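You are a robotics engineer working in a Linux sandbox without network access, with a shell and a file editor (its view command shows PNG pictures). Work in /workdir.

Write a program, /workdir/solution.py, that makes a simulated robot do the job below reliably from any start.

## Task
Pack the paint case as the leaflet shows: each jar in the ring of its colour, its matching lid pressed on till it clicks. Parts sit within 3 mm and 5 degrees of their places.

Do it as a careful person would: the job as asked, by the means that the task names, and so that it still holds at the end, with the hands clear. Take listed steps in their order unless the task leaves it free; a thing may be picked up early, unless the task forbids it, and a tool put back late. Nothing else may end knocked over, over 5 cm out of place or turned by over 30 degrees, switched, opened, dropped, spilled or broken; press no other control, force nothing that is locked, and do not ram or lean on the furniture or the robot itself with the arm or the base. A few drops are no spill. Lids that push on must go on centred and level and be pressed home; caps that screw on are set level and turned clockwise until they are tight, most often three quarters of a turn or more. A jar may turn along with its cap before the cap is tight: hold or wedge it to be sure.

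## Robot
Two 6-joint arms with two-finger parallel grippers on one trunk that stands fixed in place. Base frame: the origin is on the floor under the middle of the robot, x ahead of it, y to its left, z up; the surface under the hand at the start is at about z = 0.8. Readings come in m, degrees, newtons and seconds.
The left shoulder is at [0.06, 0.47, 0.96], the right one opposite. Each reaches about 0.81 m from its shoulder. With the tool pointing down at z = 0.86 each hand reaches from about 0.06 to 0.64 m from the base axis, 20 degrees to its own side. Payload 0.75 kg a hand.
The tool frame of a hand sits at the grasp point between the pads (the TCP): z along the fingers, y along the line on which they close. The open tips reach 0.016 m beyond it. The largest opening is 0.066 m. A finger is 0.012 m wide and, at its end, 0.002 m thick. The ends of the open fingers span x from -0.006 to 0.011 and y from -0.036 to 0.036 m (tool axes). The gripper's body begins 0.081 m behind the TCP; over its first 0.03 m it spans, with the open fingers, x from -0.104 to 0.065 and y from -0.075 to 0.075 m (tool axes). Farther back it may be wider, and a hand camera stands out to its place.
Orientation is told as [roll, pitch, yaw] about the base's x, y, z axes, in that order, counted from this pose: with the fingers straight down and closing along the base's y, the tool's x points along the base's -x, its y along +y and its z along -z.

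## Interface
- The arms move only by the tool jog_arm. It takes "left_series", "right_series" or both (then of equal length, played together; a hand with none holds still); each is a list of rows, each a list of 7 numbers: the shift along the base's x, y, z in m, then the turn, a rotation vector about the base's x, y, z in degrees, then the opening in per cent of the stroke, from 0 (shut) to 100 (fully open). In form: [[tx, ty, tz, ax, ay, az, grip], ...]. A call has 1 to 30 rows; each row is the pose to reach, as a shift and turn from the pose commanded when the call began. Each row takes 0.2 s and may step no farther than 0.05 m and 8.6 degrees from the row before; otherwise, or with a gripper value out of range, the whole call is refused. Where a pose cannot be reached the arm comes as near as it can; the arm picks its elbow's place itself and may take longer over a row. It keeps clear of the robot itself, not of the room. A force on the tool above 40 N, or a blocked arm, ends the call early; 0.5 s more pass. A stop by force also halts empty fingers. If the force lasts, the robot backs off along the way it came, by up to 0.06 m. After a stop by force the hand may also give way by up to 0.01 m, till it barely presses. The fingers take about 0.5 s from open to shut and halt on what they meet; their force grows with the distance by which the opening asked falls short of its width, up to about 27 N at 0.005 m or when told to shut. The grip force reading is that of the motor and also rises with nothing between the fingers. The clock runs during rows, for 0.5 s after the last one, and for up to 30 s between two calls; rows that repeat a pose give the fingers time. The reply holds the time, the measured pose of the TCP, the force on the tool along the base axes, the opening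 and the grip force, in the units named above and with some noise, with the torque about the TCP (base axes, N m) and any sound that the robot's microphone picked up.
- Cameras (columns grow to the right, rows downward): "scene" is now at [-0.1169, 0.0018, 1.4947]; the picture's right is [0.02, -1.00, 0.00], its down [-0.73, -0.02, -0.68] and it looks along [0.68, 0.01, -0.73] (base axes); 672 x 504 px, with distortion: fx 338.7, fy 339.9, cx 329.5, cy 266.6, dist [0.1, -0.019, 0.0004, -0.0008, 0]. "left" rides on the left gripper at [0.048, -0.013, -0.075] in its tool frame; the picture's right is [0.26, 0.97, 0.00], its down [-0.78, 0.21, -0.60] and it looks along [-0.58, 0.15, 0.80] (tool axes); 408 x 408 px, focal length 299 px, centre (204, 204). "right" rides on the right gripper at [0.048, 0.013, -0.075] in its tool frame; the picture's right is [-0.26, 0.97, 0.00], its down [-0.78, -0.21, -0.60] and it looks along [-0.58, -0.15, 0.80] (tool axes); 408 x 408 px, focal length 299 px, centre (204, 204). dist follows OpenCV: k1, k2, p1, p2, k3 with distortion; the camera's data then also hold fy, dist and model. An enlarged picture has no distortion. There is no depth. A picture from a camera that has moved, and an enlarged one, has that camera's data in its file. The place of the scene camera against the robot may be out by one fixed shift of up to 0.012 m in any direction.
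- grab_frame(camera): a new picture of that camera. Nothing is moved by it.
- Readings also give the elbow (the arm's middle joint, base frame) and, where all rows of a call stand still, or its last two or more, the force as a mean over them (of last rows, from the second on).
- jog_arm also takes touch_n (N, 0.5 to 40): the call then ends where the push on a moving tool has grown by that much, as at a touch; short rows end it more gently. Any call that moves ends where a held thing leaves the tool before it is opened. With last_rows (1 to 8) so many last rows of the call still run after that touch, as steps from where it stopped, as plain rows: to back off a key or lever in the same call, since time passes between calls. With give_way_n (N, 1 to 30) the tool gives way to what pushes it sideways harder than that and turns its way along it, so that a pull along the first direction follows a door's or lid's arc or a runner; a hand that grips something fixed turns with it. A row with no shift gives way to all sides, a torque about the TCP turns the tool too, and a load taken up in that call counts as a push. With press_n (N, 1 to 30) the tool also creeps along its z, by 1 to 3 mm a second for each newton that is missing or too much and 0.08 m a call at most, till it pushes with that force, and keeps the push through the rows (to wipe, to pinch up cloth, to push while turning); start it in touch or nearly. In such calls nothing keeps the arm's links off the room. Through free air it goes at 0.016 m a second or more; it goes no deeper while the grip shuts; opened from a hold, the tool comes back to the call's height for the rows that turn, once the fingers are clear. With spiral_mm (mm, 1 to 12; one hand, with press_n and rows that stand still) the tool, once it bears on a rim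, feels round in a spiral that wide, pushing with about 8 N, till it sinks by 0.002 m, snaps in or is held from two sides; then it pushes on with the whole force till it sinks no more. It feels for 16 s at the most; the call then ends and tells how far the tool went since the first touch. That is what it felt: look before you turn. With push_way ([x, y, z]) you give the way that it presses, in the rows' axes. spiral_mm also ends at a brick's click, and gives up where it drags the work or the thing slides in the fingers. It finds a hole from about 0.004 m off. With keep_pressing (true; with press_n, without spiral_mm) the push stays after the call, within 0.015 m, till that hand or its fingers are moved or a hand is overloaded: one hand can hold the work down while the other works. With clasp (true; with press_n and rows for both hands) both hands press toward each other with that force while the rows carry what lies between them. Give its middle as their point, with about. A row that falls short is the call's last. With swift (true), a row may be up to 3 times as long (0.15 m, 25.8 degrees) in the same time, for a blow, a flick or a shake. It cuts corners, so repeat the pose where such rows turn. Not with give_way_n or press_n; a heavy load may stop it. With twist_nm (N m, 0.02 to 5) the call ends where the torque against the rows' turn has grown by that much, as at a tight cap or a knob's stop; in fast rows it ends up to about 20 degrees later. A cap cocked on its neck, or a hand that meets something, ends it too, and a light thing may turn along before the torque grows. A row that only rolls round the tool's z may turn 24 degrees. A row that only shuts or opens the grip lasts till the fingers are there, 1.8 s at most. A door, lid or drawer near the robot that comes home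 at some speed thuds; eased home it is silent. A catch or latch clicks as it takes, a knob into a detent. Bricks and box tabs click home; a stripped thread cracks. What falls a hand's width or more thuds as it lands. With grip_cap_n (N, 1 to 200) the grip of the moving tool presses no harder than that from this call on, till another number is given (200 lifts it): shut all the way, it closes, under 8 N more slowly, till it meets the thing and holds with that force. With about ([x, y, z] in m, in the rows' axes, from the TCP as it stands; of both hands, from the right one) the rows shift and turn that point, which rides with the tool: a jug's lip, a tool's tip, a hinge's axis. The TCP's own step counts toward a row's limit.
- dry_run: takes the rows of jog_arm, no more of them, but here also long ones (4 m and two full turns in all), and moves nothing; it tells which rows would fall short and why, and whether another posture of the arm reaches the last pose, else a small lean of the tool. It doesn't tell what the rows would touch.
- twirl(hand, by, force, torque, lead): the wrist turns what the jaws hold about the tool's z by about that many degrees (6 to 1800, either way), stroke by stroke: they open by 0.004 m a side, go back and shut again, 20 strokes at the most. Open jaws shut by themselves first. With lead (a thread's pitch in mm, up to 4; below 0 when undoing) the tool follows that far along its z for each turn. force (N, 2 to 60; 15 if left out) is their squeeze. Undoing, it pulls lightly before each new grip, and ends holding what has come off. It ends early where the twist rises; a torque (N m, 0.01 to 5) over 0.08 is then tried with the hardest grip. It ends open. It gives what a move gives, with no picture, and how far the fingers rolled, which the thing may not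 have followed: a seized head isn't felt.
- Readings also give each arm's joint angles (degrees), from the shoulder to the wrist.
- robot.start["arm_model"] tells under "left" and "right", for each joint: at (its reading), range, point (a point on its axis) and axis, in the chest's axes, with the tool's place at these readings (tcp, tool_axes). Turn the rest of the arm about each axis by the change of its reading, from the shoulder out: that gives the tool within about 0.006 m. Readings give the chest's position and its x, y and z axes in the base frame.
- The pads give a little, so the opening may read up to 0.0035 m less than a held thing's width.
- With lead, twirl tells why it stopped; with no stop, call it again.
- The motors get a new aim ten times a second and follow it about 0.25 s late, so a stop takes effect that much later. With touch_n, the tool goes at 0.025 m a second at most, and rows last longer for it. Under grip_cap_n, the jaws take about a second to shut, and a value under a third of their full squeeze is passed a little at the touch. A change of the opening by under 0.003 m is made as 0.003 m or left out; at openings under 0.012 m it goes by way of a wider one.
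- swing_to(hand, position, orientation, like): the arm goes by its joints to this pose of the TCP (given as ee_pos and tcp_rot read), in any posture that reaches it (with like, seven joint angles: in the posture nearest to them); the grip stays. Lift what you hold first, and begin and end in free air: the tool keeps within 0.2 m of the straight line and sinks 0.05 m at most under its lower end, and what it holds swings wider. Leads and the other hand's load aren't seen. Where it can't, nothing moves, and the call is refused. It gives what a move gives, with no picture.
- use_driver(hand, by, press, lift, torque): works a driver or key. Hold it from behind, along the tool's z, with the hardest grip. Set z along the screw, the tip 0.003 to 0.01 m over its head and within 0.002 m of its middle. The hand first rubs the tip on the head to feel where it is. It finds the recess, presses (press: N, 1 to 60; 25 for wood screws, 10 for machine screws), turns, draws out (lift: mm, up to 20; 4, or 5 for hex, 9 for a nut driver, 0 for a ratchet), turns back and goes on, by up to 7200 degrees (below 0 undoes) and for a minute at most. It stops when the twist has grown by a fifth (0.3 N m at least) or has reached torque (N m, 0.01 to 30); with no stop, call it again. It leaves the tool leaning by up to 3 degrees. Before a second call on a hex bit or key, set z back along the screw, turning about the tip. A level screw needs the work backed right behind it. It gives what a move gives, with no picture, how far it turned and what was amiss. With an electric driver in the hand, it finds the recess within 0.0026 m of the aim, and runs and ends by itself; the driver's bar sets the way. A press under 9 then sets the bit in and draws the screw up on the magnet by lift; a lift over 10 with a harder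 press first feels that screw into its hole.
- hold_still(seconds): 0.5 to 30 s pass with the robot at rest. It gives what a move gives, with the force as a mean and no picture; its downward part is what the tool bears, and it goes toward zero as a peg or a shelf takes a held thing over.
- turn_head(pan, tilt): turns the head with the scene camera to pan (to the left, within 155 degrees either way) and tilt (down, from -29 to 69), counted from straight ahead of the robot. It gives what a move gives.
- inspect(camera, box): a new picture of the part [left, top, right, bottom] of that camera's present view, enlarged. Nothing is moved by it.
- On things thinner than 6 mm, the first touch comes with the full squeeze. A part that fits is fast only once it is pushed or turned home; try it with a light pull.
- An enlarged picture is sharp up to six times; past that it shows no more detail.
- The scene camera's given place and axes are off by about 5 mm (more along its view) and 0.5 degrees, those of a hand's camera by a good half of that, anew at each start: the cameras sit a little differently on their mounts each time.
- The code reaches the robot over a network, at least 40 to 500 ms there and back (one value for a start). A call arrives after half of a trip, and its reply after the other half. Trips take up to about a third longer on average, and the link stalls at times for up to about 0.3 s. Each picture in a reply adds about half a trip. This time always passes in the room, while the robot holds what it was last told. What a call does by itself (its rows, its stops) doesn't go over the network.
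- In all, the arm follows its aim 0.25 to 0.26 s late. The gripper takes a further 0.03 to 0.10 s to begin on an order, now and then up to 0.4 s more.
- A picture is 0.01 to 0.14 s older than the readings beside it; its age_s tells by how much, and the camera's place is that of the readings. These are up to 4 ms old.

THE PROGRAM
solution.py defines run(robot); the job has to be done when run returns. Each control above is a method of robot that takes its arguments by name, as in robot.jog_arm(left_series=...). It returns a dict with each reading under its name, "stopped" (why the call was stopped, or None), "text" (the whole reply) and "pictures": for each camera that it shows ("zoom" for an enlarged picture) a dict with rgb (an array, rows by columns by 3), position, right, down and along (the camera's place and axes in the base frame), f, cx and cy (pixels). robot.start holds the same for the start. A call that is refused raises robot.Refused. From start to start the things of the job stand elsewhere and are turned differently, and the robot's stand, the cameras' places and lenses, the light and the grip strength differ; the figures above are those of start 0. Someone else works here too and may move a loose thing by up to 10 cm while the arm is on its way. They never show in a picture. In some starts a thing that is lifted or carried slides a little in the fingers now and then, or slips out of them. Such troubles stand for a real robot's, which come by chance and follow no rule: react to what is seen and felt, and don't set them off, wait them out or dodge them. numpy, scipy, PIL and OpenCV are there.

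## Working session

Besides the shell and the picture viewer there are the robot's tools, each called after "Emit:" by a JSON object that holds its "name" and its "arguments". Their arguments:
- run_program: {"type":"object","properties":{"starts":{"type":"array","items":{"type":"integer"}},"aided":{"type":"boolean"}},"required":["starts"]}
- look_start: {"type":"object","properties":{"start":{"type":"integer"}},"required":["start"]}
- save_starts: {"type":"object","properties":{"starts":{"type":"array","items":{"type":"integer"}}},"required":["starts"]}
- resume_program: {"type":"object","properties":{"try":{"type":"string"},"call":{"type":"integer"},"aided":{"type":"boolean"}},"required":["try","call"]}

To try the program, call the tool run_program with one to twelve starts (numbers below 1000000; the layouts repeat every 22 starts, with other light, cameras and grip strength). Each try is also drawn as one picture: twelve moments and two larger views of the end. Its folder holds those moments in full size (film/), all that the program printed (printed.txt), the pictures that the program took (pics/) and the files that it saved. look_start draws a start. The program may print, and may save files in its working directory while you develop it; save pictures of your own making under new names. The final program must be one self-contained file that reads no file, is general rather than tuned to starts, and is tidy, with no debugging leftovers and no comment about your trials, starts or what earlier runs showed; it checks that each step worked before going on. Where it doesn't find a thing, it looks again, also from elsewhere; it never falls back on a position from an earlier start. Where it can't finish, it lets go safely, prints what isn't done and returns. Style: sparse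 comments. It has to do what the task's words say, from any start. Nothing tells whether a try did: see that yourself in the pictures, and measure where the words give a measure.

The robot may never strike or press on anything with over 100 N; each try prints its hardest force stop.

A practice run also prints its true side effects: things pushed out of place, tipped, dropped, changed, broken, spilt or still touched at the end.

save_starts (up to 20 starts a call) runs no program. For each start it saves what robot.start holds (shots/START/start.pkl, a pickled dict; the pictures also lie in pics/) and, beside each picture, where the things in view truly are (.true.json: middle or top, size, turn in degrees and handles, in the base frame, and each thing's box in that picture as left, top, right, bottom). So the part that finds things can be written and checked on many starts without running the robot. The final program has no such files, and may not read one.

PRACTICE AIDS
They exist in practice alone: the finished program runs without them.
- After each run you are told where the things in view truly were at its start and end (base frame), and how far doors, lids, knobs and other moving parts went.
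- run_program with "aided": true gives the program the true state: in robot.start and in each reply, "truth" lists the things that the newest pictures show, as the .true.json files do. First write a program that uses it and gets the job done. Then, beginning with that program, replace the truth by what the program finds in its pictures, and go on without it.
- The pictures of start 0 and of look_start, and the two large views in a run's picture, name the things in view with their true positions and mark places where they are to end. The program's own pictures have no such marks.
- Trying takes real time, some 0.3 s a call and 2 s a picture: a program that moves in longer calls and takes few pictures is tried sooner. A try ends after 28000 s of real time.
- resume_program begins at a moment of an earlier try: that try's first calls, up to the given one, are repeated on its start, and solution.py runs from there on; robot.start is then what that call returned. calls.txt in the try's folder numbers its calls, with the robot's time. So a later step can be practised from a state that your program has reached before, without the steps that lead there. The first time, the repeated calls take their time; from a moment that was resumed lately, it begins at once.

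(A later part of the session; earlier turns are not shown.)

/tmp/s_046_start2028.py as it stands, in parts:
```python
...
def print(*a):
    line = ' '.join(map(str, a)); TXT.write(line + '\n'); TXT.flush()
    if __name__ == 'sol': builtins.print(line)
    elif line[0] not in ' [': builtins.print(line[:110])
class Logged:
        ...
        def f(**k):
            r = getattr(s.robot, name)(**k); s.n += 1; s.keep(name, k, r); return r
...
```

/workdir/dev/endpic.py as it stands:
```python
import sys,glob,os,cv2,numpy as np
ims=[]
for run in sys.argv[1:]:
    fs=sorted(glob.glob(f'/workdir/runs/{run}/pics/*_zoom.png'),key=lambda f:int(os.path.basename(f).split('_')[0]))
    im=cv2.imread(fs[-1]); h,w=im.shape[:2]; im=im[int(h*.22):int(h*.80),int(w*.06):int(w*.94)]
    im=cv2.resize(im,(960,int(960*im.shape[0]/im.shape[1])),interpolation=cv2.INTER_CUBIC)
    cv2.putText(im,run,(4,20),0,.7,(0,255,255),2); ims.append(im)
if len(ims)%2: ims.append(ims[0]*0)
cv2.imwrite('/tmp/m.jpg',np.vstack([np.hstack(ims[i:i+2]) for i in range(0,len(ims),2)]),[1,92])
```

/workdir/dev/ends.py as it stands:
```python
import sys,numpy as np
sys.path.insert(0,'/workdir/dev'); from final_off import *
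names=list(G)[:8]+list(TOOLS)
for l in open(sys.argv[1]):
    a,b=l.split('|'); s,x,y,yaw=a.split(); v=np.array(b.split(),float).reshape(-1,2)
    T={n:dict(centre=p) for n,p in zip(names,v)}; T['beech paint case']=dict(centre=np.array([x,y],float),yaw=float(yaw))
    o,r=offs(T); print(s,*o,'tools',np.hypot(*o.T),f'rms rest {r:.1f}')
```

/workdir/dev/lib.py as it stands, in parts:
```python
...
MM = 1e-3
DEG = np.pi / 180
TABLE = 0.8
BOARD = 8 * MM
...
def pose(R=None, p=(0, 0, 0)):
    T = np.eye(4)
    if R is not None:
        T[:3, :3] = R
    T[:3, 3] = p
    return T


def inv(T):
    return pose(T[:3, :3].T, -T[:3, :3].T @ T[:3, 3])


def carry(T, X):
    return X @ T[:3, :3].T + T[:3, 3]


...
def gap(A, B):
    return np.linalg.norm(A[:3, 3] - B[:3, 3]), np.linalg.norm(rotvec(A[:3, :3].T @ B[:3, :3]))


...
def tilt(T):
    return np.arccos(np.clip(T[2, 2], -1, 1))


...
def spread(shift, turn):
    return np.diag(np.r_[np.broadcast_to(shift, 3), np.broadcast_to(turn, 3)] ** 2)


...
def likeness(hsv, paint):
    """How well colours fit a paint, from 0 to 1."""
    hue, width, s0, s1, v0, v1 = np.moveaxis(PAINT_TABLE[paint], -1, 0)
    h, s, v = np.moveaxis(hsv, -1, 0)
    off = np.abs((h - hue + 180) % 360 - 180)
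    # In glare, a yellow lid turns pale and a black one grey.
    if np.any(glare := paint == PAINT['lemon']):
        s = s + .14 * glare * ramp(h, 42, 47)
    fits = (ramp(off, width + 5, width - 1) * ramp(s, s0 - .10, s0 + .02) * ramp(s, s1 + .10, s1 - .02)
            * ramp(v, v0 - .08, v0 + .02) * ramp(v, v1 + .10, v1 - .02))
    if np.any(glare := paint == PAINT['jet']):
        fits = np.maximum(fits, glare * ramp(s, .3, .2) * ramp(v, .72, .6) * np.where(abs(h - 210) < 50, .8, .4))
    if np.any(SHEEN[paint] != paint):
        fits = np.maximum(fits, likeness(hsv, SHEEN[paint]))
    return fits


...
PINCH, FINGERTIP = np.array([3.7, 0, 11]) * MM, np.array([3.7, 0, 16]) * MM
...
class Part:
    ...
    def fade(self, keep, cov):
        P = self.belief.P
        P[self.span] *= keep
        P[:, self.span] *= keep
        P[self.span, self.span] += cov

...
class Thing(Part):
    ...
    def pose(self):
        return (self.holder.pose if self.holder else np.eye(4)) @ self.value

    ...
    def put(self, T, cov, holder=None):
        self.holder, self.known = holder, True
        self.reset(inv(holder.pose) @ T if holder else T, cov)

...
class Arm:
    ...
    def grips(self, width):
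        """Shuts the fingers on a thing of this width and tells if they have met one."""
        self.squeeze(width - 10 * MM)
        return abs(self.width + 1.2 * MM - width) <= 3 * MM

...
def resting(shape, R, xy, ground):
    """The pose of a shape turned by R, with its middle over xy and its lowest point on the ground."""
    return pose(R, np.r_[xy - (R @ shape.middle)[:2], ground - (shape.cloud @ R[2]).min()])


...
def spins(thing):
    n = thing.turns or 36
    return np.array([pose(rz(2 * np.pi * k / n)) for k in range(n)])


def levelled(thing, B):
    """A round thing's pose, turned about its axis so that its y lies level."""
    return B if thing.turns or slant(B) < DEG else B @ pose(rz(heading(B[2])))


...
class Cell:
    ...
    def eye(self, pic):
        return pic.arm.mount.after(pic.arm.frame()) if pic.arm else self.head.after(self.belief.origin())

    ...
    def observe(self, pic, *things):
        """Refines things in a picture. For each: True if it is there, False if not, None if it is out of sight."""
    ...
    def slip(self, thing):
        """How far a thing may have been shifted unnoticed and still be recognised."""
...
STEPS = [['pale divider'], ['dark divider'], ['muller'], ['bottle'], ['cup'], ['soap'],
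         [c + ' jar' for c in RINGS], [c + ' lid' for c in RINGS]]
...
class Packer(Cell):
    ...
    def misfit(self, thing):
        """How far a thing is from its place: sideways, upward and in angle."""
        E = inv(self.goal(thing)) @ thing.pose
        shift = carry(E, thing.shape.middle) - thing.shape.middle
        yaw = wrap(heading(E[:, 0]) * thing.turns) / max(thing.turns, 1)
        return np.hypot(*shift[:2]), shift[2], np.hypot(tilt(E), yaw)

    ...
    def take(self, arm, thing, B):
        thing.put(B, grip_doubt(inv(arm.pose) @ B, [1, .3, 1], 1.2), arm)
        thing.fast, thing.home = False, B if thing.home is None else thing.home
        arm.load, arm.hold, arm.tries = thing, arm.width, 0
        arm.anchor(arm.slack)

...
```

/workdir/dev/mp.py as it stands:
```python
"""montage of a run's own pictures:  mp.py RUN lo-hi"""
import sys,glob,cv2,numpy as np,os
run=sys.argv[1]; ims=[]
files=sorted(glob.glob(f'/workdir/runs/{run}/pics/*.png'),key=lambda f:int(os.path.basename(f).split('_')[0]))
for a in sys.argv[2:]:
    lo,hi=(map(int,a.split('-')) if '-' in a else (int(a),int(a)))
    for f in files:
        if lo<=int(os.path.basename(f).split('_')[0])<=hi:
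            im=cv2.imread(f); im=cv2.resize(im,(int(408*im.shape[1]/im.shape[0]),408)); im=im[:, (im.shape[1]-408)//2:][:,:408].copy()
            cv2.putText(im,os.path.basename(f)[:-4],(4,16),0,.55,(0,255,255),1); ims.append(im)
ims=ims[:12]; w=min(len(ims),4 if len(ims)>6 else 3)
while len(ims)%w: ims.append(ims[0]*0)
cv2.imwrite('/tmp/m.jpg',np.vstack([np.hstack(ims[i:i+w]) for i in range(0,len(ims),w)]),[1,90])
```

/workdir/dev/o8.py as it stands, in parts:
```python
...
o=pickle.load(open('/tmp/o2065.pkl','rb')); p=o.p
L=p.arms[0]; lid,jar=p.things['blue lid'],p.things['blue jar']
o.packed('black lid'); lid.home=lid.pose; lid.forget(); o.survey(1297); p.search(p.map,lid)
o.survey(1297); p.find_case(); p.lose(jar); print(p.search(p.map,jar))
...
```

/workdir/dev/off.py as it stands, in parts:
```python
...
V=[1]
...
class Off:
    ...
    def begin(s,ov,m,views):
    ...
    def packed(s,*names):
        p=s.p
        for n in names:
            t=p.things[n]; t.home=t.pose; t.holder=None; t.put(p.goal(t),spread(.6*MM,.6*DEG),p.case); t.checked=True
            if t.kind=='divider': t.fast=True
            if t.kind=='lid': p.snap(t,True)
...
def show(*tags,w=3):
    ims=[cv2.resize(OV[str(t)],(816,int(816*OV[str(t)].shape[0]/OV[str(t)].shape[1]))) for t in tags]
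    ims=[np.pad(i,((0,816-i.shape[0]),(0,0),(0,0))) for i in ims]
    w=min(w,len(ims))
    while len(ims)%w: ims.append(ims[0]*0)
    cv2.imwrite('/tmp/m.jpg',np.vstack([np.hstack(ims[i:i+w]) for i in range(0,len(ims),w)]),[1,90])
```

```bash
cd /workdir && cat > /tmp/e63.txt <<'EOF'
2080 0.396 -0.039 -78 | 0.402 0.086 0.414 0.029 0.426 -0.028 0.339 0.072 0.351 0.016 0.363 -0.041 0.415 -0.13 0.415 -0.13 0.442 -0.092 0.457 -0.153 0.375 -0.107 0.387 -0.167
2081 0.456 -0.047 -88 | 0.483 0.074 0.485 0.016 0.488 -0.042 0.42 0.071 0.422 0.014 0.424 -0.044 0.459 -0.14 0.459 -0.14 0.494 -0.109 0.496 -0.17 0.423 -0.111 0.425 -0.173
2082 0.369 -0.138 -92 | 0.404 -0.019 0.403 -0.077 0.401 -0.136 0.341 -0.017 0.339 -0.075 0.337 -0.132 0.365 -0.231 0.365 -0.231 0.402 -0.201 0.399 -0.263 0.331 -0.2 0.33 -0.26
2083 0.53 0.06 -90 | 0.561 0.18 0.562 0.122 0.562 0.064 0.498 0.18 0.498 0.122 0.498 0.065 0.53 -0.034 0.529 -0.033 0.563 -0.003 0.567 -0.064 0.495 -0.001 0.495 -0.065
2084 0.342 -0.076 -91 | 0.376 0.043 0.375 -0.014 0.374 -0.073 0.312 0.045 0.312 -0.013 0.31 -0.072 0.34 -0.17 0.34 -0.169 0.374 -0.139 0.375 -0.201 0.306 -0.138 0.304 -0.2
2085 0.407 0.055 -89 | 0.436 0.176 0.438 0.118 0.439 0.061 0.372 0.175 0.374 0.117 0.374 0.059 0.409 -0.038 0.408 -0.038 0.442 -0.006 0.444 -0.067 0.373 -0.008 0.373 -0.07
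2086 0.378 -0.008 -81 | 0.389 0.115 0.399 0.059 0.408 0.001 0.327 0.105 0.337 0.048 0.345 -0.01 0.393 -0.101 0.393 -0.101 0.422 -0.065 0.433 -0.125 0.353 -0.075 0.363 -0.136
2087 0.531 -0.095 -89 | 0.56 0.026 0.562 -0.033 0.563 -0.091 0.497 0.025 0.498 -0.034 0.499 -0.091 0.533 -0.188 0.533 -0.188 0.567 -0.157 0.568 -0.218 0.497 -0.157 0.499 -0.219
2088 0.35 -0.101 -89 | 0.379 0.02 0.381 -0.038 0.382 -0.096 0.316 0.019 0.317 -0.039 0.318 -0.097 0.352 -0.194 0.351 -0.194 0.385 -0.162 0.388 -0.223 0.316 -0.163 0.317 -0.225
2089 0.396 0.06 -89 | 0.426 0.18 0.427 0.122 0.428 0.065 0.361 0.179 0.363 0.122 0.364 0.064 0.398 -0.033 0.397 -0.034 0.432 -0.003 0.434 -0.063 0.362 -0.002 0.363 -0.066
2090 0.47 -0.001 -96 | 0.514 0.116 0.507 0.058 0.502 0.001 0.45 0.122 0.444 0.065 0.439 0.007 0.46 -0.093 0.46 -0.093 0.498 -0.065 0.492 -0.127 0.43 -0.059 0.421 -0.12
2091 0.421 0.057 -94 | 0.461 0.175 0.458 0.116 0.453 0.059 0.397 0.179 0.393 0.121 0.389 0.064 0.414 -0.036 0.414 -0.036 0.451 -0.008 0.447 -0.07 0.382 -0.002 0.376 -0.064
EOF
python3 dev/ends.py /tmp/e63.txt; python3 dev/endpic.py $(for s in $(seq 2080 2091); do echo 063_start$s; done); for s in 2081 2083 2087; do echo $s; ls runs/063_start$s/pics | grep png | sort -n | sed 's/.png//;s/_left/l/;s/_right/r/;s/_zoom/z/' | tail -n +95 | tr '\n' ' '; echo; done; for r in runs/063_start*; do echo -n "${r#runs/} "; ls $r/pics | grep png | sort -n | sed 's/.png//;s/_left/l/;s/_right/r/;s/_zoom/z/' | tail -10 | tr '\n' ' '; echo; done
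```

```text
2080 [-0.2 -0.6] [0.6 1.3] [0.5 0.7] [-0.3 -0. ] tools [0.7 1.5 0.9 0.3] rms rest 0.5
2081 [1.2 0.9] [0.3 0.7] [ 0.7 -0.1] [ 0.7 -0.3] tools [1.5 0.8 0.7 0.8] rms rest 0.5
2082 [-0.2  0.6] [-0.2 -0.1] [ 1.3 -0.4] [-0.7  0.8] tools [0.7 0.2 1.4 1. ] rms rest 0.6
2083 [ 1.  -1.7] [-0.   2.3] [-1.   0.3] [1.  0.3] tools [2.  2.3 1.  1.1] rms rest 0.6
2084 [ 0.3 -1.7] [0.2 0.5] [0.6 0.3] [ 0.6 -0.6] tools [1.8 0.5 0.6 0.8] rms rest 0.6
2085 [ 0.1 -1. ] [-0.9 -0.2] [ 0.7 -0. ] [ 0.7 -1.3] tools [1.  0.9 0.7 1.4] rms rest 0.6
2086 [ 1.1 -0.5] [0.1 0.5] [-0.3 -0.3] [-0.5 -0.4] tools [1.2 0.5 0.4 0.6] rms rest 0.8
2087 [ 0.7 -0.3] [-0.3 -0.4] [-0.7 -0.2] [-0.6  0.6] tools [0.7 0.5 0.7 0.8] rms rest 0.5
2088 [-0.  -1.1] [-1.   0.8] [-0.3 -0.1] [-0.3 -0.2] tools [1.1 1.3 0.3 0.4] rms rest 0.5
2089 [ 1.5 -0. ] [-0.5  0.9] [-0.7  0. ] [ 1.3 -0.1] tools [1.5 1.  0.7 1.3] rms rest 0.7
2090 [-0.8 -0.2] [-0.5  0.1] [0.2 1.5] [-0.2 -1.2] tools [0.8 0.5 1.5 1.2] rms rest 0.6
2091 [ 0.7 -0.2] [0.9 0.3] [-0.3  0.6] [-0.1 -1. ] tools [0.7 0.9 0.7 1. ] rms rest 0.5
2081
298r 301r 303z 305r 309l 311l 317l 319l 320z 323l 324z 332l 334l 336l 343l 345l 346z 348l 349z 358l 360l 362l 368l 370l 371z 373l 374z 387l 389l 391l 398l 400l 401z 403l 404z 412l 415z 416z 417z 418z 419z 420z 421z 422z 424l 428l 438z 439z 440z 441z 442z 443z 444z 445z 447l 449z 450z 451z 452z 453z 454z 455z 456z 458l 463l 470l 473l 474z 481l 485l 487l 493l 496l 497z 499l 500z 509l 511z 512z 513z 514z 515z 516z 517z 518z 520l 524l 532l 535l 536z 545l 548l 550l 557l 560l 561z 563l 564z 572l 575l 578l 584l 586l 587z 589l 590z 597l 599l 600z 610l 611z 613l 615l 621l 623l 624z 626l 627z 638l 642r 643z 653r 654z 657l 659l 665l 667l 668z 671l 672z 679l 681l 682z 692l 693z 695l 697l 703l 706l 707z 709l 710z 717l 719l 720z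 730l 731z 733l 735l 741l 743l 745z 747l 748z 756l 759r 760z 768r 769z 772l 774l 781l 783l 784z 786l 787z 794l 796l 797z 806l 807z 809z 811l 814r 
2083
290z 292r 293z 302r 305r 307z 309r 313l 315l 321l 323l 324z 326l 327z 341l 346l 352l 357l 360l 362l 364l 370l 373l 374z 376l 377z 385l 389l 394l 398l 400l 402l 408l 410l 411z 413l 414z 423l 425l 427l 433l 438z 439z 440z 441z 442z 443z 444z 445z 447l 449l 451l 457l 459l 460z 462l 463z 472l 474l 476l 482l 484l 485z 488l 489z 497l 499l 501l 507l 509l 510z 512l 513z 522l 524l 526l 532l 534l 535z 537l 538z 546l 548l 550l 556l 558l 559z 561l 562z 571l 573l 575l 581l 583l 584z 586l 587z 598l 600l 601z 613l 614z 616l 618l 624l 626l 627z 629l 630z 638l 640l 641z 649l 650z 652l 654l 660l 662l 663z 665l 666z 674l 676l 677z 686l 687z 689l 691l 693l 699l 702l 703z 705l 706z 713l 715l 716z 724l 725z 727l 729l 735l 737l 738z 741l 742z 749l 751l 752z 761l 762z 764l 766l 772l 774l 775z 777l 778z 786l 788l 789z 799l 800z 802z 804l 807r 
2087
284z 286r 288z 289z 290z 291z 293z 294z 295z 296z 298l 300l 306l 309l 310z 319l 323r 326z 327z 328z 329z 330z 331z 332z 333z 335r 338r 340r 346r 348r 349z 351r 352z 361r 365l 367l 374l 376l 377z 379l 380z 389l 390z 393l 394z 403l 405l 407l 414l 416l 417z 419l 420z 428l 430l 432l 439l 441l 442z 444l 445z 453l 455l 458l 464l 466l 467z 469l 470z 479l 482z 483z 484z 485z 486z 487z 488z 489z 491l 495l 502l 506l 507z 517l 520r 523z 524z 525z 526z 527z 528z 529z 530z 533r 535r 541r 544r 545z 547r 548z 556r 561l 563l 569l 571l 572z 574l 575z 587l 589l 590z 598l 599z 601z 602z 603z 604z 605z 606z 607z 608z 610l 612l 619l 621l 622z 632l 635r 637r 643r 645r 646z 649r 650z 659r 660z 667r 669r 670z 679r 680z 684l 686l 692l 694l 695z 697l 698z 705l 707l 708z 718l 719z 723l 725l 731l 734l 735z 746l 747z 766l 770l 772l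 778l 781l 782z 784l 785z 795l 796z 805l 806z 815l 816z 825l 826z 836l 837z 849l 850z 859l 863r 865r 871r 873r 874z 876r 877z 884r 886r 887z 896r 897z 900l 902l 908l 911l 912z 914l 915z 922l 926r 927z 937r 938z 941l 944l 946l 952l 956l 957z 967l 970r 972r 978r 980r 981z 983r 984z 991r 993r 994z 1004r 1005z 1007z 1009l 1012r 
063_start2080 645l 646z 653l 655l 656z 666l 667z 670z 672l 675r 
063_start2081 786l 787z 794l 796l 797z 806l 807z 809z 811l 814r 
063_start2082 608l 609z 616l 619r 620z 630r 631z 634z 636l 639r 
063_start2083 777l 778z 786l 788l 789z 799l 800z 802z 804l 807r 
063_start2084 657l 658z 665l 669r 670z 680r 681z 683z 685l 688r 
063_start2085 653l 654z 661l 663l 664z 675l 676z 678z 680l 683r 
063_start2086 672l 673z 680l 682l 683z 694l 695z 697z 700l 703r 
063_start2087 983r 984z 991r 993r 994z 1004r 1005z 1007z 1009l 1012r 
063_start2088 639l 640z 647l 651r 652z 662r 663z 665z 667l 670r 
063_start2089 675l 676z 683l 686l 687z 698l 699z 701z 703l 706r 
063_start2090 657l 658z 666l 668l 669z 678l 679z 681z 683l 686r 
063_start2091 606l 607z 614l 616l 617z 625l 626z 628z 631l 634r 
```

View /tmp/m.jpg

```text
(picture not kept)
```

```bash
cd /workdir && python3 dev/mp.py 063_start2081 428 440 447 && cp /tmp/m.jpg /tmp/a.jpg && python3 dev/mp.py 063_start2083 433 440 447 && cp /tmp/m.jpg /tmp/b.jpg && python3 dev/mp.py 063_start2087 390 785 826 && python3 -c "
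import cv2,numpy as np
cv2.imwrite('/tmp/m.jpg',np.vstack([cv2.imread(f'/tmp/{n}.jpg') for n in 'abm']))"; cmp solution.py runs/063_start2091/solution.py && echo same; grep -n "^import\|^from\|open(\|pickle\|truth\|print(" solution.py; grep -c "#" solution.py; head -12 solution.py
```

```text
same
2:import copy
3:import functools
4:import itertools
6:import cv2
7:import numpy as np
8:from scipy.spatial import ConvexHull, KDTree
2277:            print(trouble)
2292:            print(trouble)
2385:            print(trouble)
2386:    print('Not done: ' + ', '.join(packer.undone()) if packer.undone() else 'The case is packed.')
29
"""Packs the paint case: two dividers, four tools, six jars and their lids."""
import copy
import functools
import itertools

import cv2
import numpy as np
from scipy.spatial import ConvexHull, KDTree

MM = 1e-3
DEG = np.pi / 180
TABLE = 0.8
```

View /tmp/m.jpg

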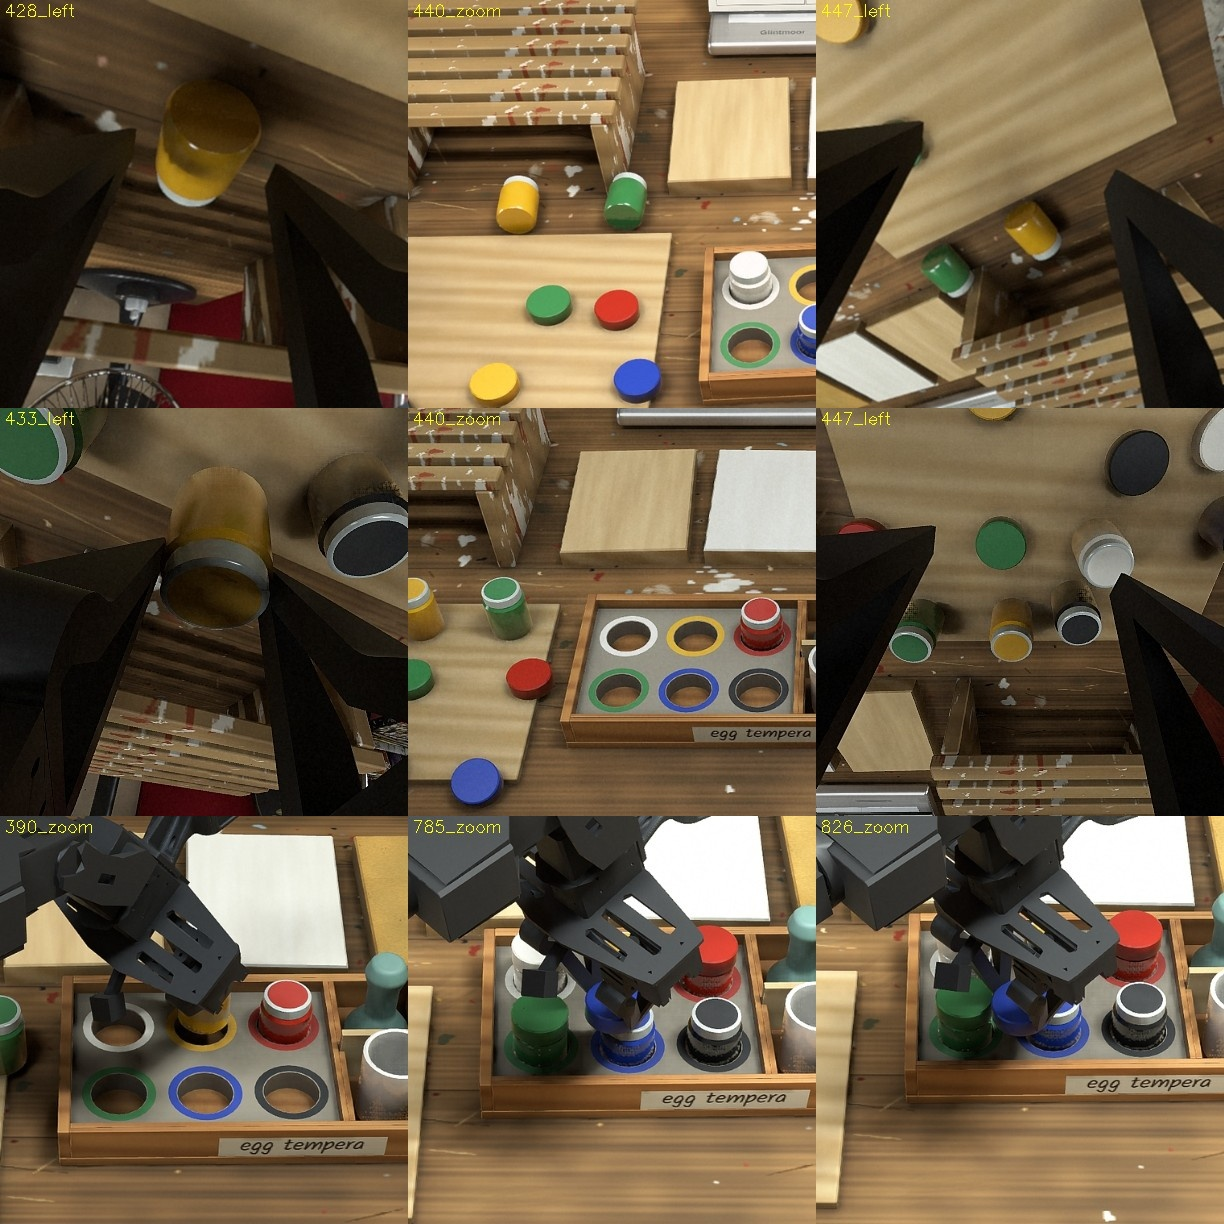

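```bash
cd /workdir && python3 dev/mp.py 063_start2087 723-784 && cp /tmp/m.jpg /tmp/m1.jpg; python3 dev/mp.py 063_start2087 795-863
```

```text
(no output)
```

View /tmp/m1.jpg

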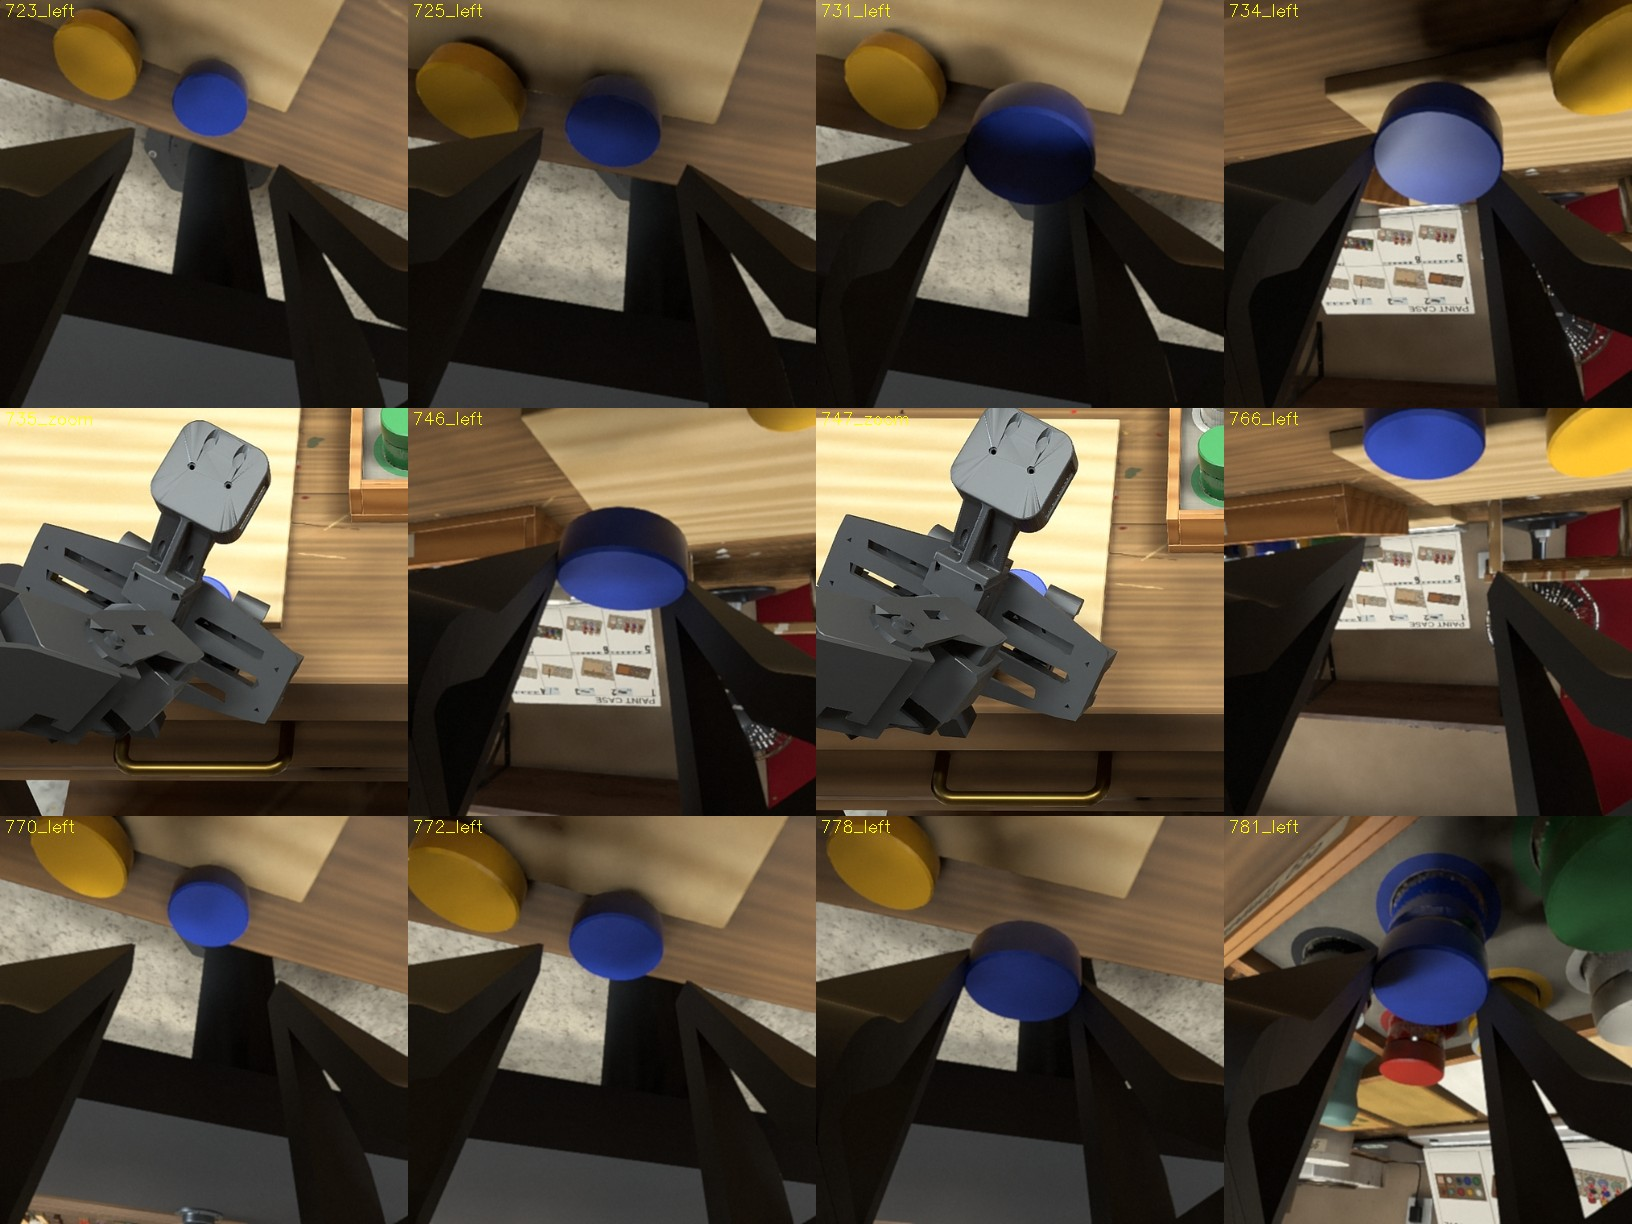

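Emit:
{"name": "save_starts", "arguments": {"starts": [2087]}}

```text
shots/2087: start.pkl, pics/000_scene.true.json, pics/000_right.true.json, pics/000_left.true.json
```

```bash
cd /workdir/dev && ls ../runs/063_start2087/pics | grep png | head -18 | tr '\n' ' '; cat > o11.py <<'EOF'
from off import *
o=Off('063_start2087'); p=o.p; V[0]=0
fs=sorted(glob.glob(o.dir+'/0[12]*_[lr]*.png')); ns=lambda s:[int(os.path.basename(f)[:3]) for f in fs if s in f][:2]
o.begin(5,6,[ns('left'),ns('right')])
o.packed(*[n for st in STEPS for n in st if n not in('blue lid','black lid','yellow lid')])
L=p.arms[0]
for n in (571,574,694,697): p.observe(o.pic(n,37),p.case)
V[0]=1
lib.note=lambda c,w,t,a,*f: print('  swing',[(round(m,2),round(x,2),round(np.degrees(np.arccos(-(inv(a.pose)@B)[2,2])))) for m,x,B in f[0]]) if w=='swing' else None
lid,jar=p.things['blue lid'],p.things['blue jar']
def rep(): print('inhand lean %.1f'%np.degrees(np.arccos(-lid.value[2,2])),'pinch',carry(inv(lid.value),PINCH)*1e3,'tilt %.1f'%(tilt(lid.pose)/DEG))
def grasp(a,b,c):
    for n in (a,b):
        pic=o.pic(n,50); lid.fade(1,p.slip(lid)*.04); p.observe(pic,lid); print('lid',lid.pose[:3,3]*1e3,tilt(lid.pose)/DEG)
    B=lid.pose
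    best=min(((gap(T,L.pose)[1]+g.cost*.01,i,j) for i,g in enumerate(lid.grips) for j,T in enumerate(levelled(lid,B)@spins(lid)@g.tool)))
    g=lid.grips[best[1]]; pic=o.pic(c,36.5); p.take(L,lid,L.pose@inv(g.tool)); rep()
    lid.fade(1,p.slip(lid)*.09); p.observe(pic,lid); rep()
grasp(723,725,731)
p.observe(o.pic(734),lid); rep(); p.observe(o.pic(735),lid); rep(); p.observe(o.pic(746),lid); rep()
L.load=None; lid.put(resting(lid.shape,np.eye(3),lid.home[:2,3],TABLE+BOARD),spread(3*MM,2*DEG),None); p.observe(o.pic(766,46),lid)
grasp(770,772,778)
for a,b in((781,782),(784,785),(795,796),(805,806)):
    pic=o.pic(a); lid.fade(1,p.slip(lid)*.01); p.observe(pic,p.case,jar,lid); rep()
    p.observe(o.pic(b),p.case,jar,lid); rep(); print('misfit',np.array(p.misfit(lid))/[MM,MM,DEG])
show(725,731,734,778,784,795,w=3)
EOF
python3 o11.py | grep -v "case\|jar"; python3 -c "
import cv2; i=cv2.imread('/tmp/m.jpg'); cv2.imwrite('/tmp/m1.jpg',cv2.resize(i,None,fx=.7,fy=.7,interpolation=cv2.INTER_AREA))"
```

```text
000_left.png 000_right.png 000_scene.png 006_scene.png 007_zoom.png 008_zoom.png 009_zoom.png 010_zoom.png 011_zoom.png 012_zoom.png 013_zoom.png 014_zoom.png 017_left.png 019_left.png 024_right.png 026_right.png 031_left.png 034_left.png Traceback (most recent call last):
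  File "/workdir/dev/o11.py", line 4, in <module>
    o.begin(5,6,[ns('left'),ns('right')])
    ~~~~~~~^^^^^^^^^^^^^^^^^^^^^^^^^^^^^^
  File "/workdir/dev/off.py", line 45, in begin
    p=s.p; p.overview=s.shot(ov); p.head.reset(camera_pose(p.overview),spread(8*MM,.4*DEG)); s.survey(m); p.find_case(); p.balance(p.map)
                      ~~~~~~^^^^
  File "/workdir/dev/off.py", line 34, in shot
    f=glob.glob(f'{s.dir}/{n:03d}_*.png')[0]; d=json.load(open(f[:-3]+'json')); d['rgb']=cv2.imread(f)[...,::-1].copy(); d['cam']=f[:-4].split('_')[-1]; return d
      ~~~~~~~~~~~~~~~~~~~~~~~~~~~~~~~~~~~^^^
IndexError: list index out of range
```

View /tmp/m1.jpg

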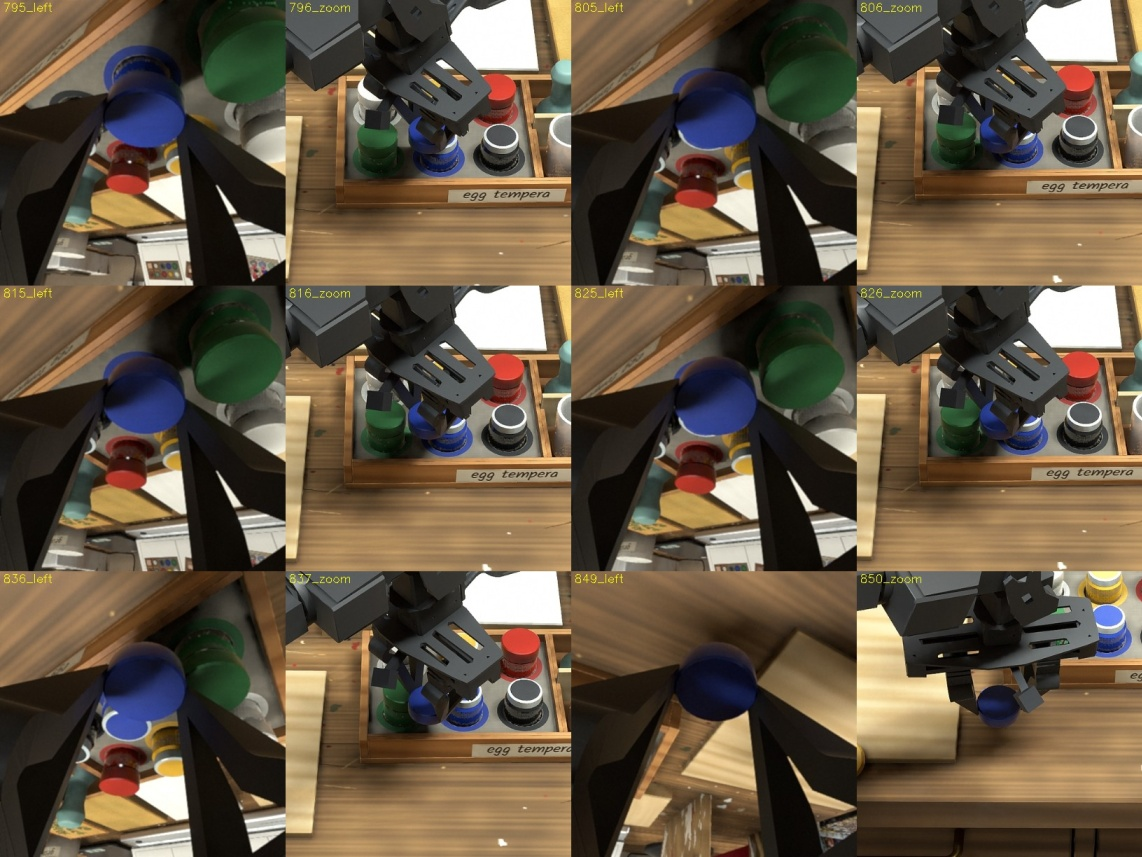

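```bash
cd /workdir/dev && sed -i 's/o.begin(5,6,/o.begin(6,7,/' o11.py && python3 o11.py | grep -v "case\|jar"; python3 -c "
import cv2; i=cv2.imread('/tmp/m.jpg'); cv2.imwrite('/tmp/m1.jpg',cv2.resize(i,None,fx=.7,fy=.7,interpolation=cv2.INTER_AREA))"
```

```text
   723 blue lid share 0.59 paint 0.95 d [ 2.03  2.04 -7.28] [-4.55  3.78 -0.04] mah 1.8 
lid [374.6  134.34 805.3 ] 18.01418455963786
   725 blue lid share 0.67 paint 1.00 d [-3.8  -6.83 -4.9 ] [ 13.   -10.91  -0.02] mah 3.5 
lid [368.92 134.44 798.72] 34.51541523329014
inhand lean 32.0 pinch [0.  0.  6.5] tilt 36.5
  swing [(np.float64(0.38), np.float64(0.96), 30), (np.float64(0.37), np.float64(0.96), 30), (np.float64(0.36), np.float64(0.96), 34), (np.float64(0.37), np.float64(0.98), 9), (np.float64(0.27), np.float64(0.99), 66), (np.float64(0.29), np.float64(0.99), 15), (np.float64(0.38), np.float64(0.99), 94), (np.float64(0.23), np.float64(0.96), 60), (np.float64(0.24), np.float64(0.99), 112), (np.float64(0.28), np.float64(0.99), 68), (np.float64(0.18), np.float64(0.97), 126)]
   731 blue lid share 0.50 paint 0.72 d [-1.96  0.73 -0.52] [-0.48 -2.32 -0.03] mah 2.6 
inhand lean 29.7 pinch [ 2.04 -0.39  6.96] tilt 34.3
  swing [(np.float64(0.59), np.float64(0.97), 30), (np.float64(0.77), np.float64(0.99), 16), (np.float64(0.59), np.float64(0.97), 30)]
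   734 blue lid share 0.81 paint 0.96 d [-0.04 -0.01  0.04] [0.14 0.06 0.04] mah 0.2 
inhand lean 15.7 pinch [ 8.69 -0.1   4.45] tilt 36.4
inhand lean 15.7 pinch [ 8.69 -0.1   4.45] tilt 36.4
  swing [(np.float64(0.72), np.float64(0.99), 31), (np.float64(0.15), np.float64(0.99), 9), (np.float64(0.73), np.float64(0.99), 31)]
   746 blue lid share 0.79 paint 0.93 d [-0.78 -0.07  2.7 ] [-5.92 16.12 -1.85] mah 3.6 
inhand lean 31.4 pinch [ 8.69 -0.02  4.26] tilt 19.8
   766 blue lid share 0.50 paint 0.93 d [ 6.59 -1.1  -4.14] [0.12 0.56 0.1 ] mah 2.4 
   770 blue lid share 0.63 paint 0.93 d [-10.66   2.45  -1.08] [  0.13 -10.17  -0.07] mah 2.9 
lid [366.25 133.47 804.05] 9.81124694005441
   772 blue lid share 0.60 paint 0.91 d [ 0.36 -0.15  0.15] [-1.38 -0.96 -0.01] mah 1.2 
lid [366.47 133.4  804.04] 10.798895973569758
inhand lean 24.0 pinch [-0.  -0.   6.5] tilt 15.1
  swing [(np.float64(0.68), np.float64(0.95), 25), (np.float64(0.68), np.float64(0.94), 25), (np.float64(0.68), np.float64(0.95), 25)]
   778 blue lid share 0.76 paint 0.90 d [ 0.64 -0.1  -2.5 ] [0.67 0.69 0.01] mah 1.8 
inhand lean 24.7 pinch [-0.49  0.17  8.7 ] tilt 15.8
  swing [(np.float64(0.57), np.float64(0.95), 17), (np.float64(0.57), np.float64(0.95), 17), (np.float64(0.32), np.float64(0.96), 36)]
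   781 blue lid share 0.72 paint 0.91 d [ 1.32 -0.11  0.04] [-0.82 -7.42  0.08] mah 0.9 
inhand lean 17.2 pinch [-0.67  0.16  8.81] tilt 3.9
   782 blue lid share 0.82 paint 0.84 d [-0.86 -0.62 -0.57] [ 0.32 -0.46 -0.03] mah 4.1 
inhand lean 17.0 pinch [-0.39  0.25  8.77] tilt 4.3
misfit [0.82 7.01 4.31]
  swing [(np.float64(0.58), np.float64(0.94), 18), (np.float64(0.58), np.float64(0.94), 18), (np.float64(0.58), np.float64(0.95), 18)]
   784 blue lid share 0.73 paint 0.92 d [-0.12 -0.02  0.18] [-0.27  0.47  0.  ] mah 0.8 
inhand lean 17.5 pinch [-0.47  0.22  8.72] tilt 0.5
   785 blue lid share 0.84 paint 0.92 d [ 0.93 -0.17  0.04] [-0.04  0.4   0.11] mah 3.6 
inhand lean 17.7 pinch [-0.86  0.19  8.94] tilt 0.5
misfit [13.85 19.64  0.53]
  swing [(np.float64(0.55), np.float64(0.95), 15), (np.float64(0.55), np.float64(0.95), 15), (np.float64(0.55), np.float64(0.95), 15)]
   795 blue lid share 0.69 paint 0.96 d [-0.46 -0.04  0.84] [ 0.08 -2.32 -0.03] mah 3.2 
inhand lean 15.6 pinch [-0.65  0.19  8.73] tilt 2.0
   796 blue lid share 0.81 paint 0.87 d [-0.19 -0.03 -0.03] [-0.06  0.   -0.01] mah 0.8 
inhand lean 15.6 pinch [-0.6   0.19  8.72] tilt 2.0
misfit [13.29 13.26  1.97]
  swing [(np.float64(0.54), np.float64(0.95), 14), (np.float64(0.47), np.float64(0.95), 8), (np.float64(0.54), np.float64(0.95), 14)]
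   805 blue lid share 0.63 paint 0.94 d [-0.35 -0.07  0.44] [-0.1  -1.29 -0.03] mah 1.9 
inhand lean 14.5 pinch [-0.43  0.2   8.68] tilt 0.4
   806 blue lid share 0.78 paint 0.91 d [ 0.1  -0.03  0.26] [-0.06  0.21  0.02] mah 1.4 
inhand lean 14.6 pinch [-0.48  0.2   8.62] tilt 0.2
misfit [22.8   9.01  0.26]
```

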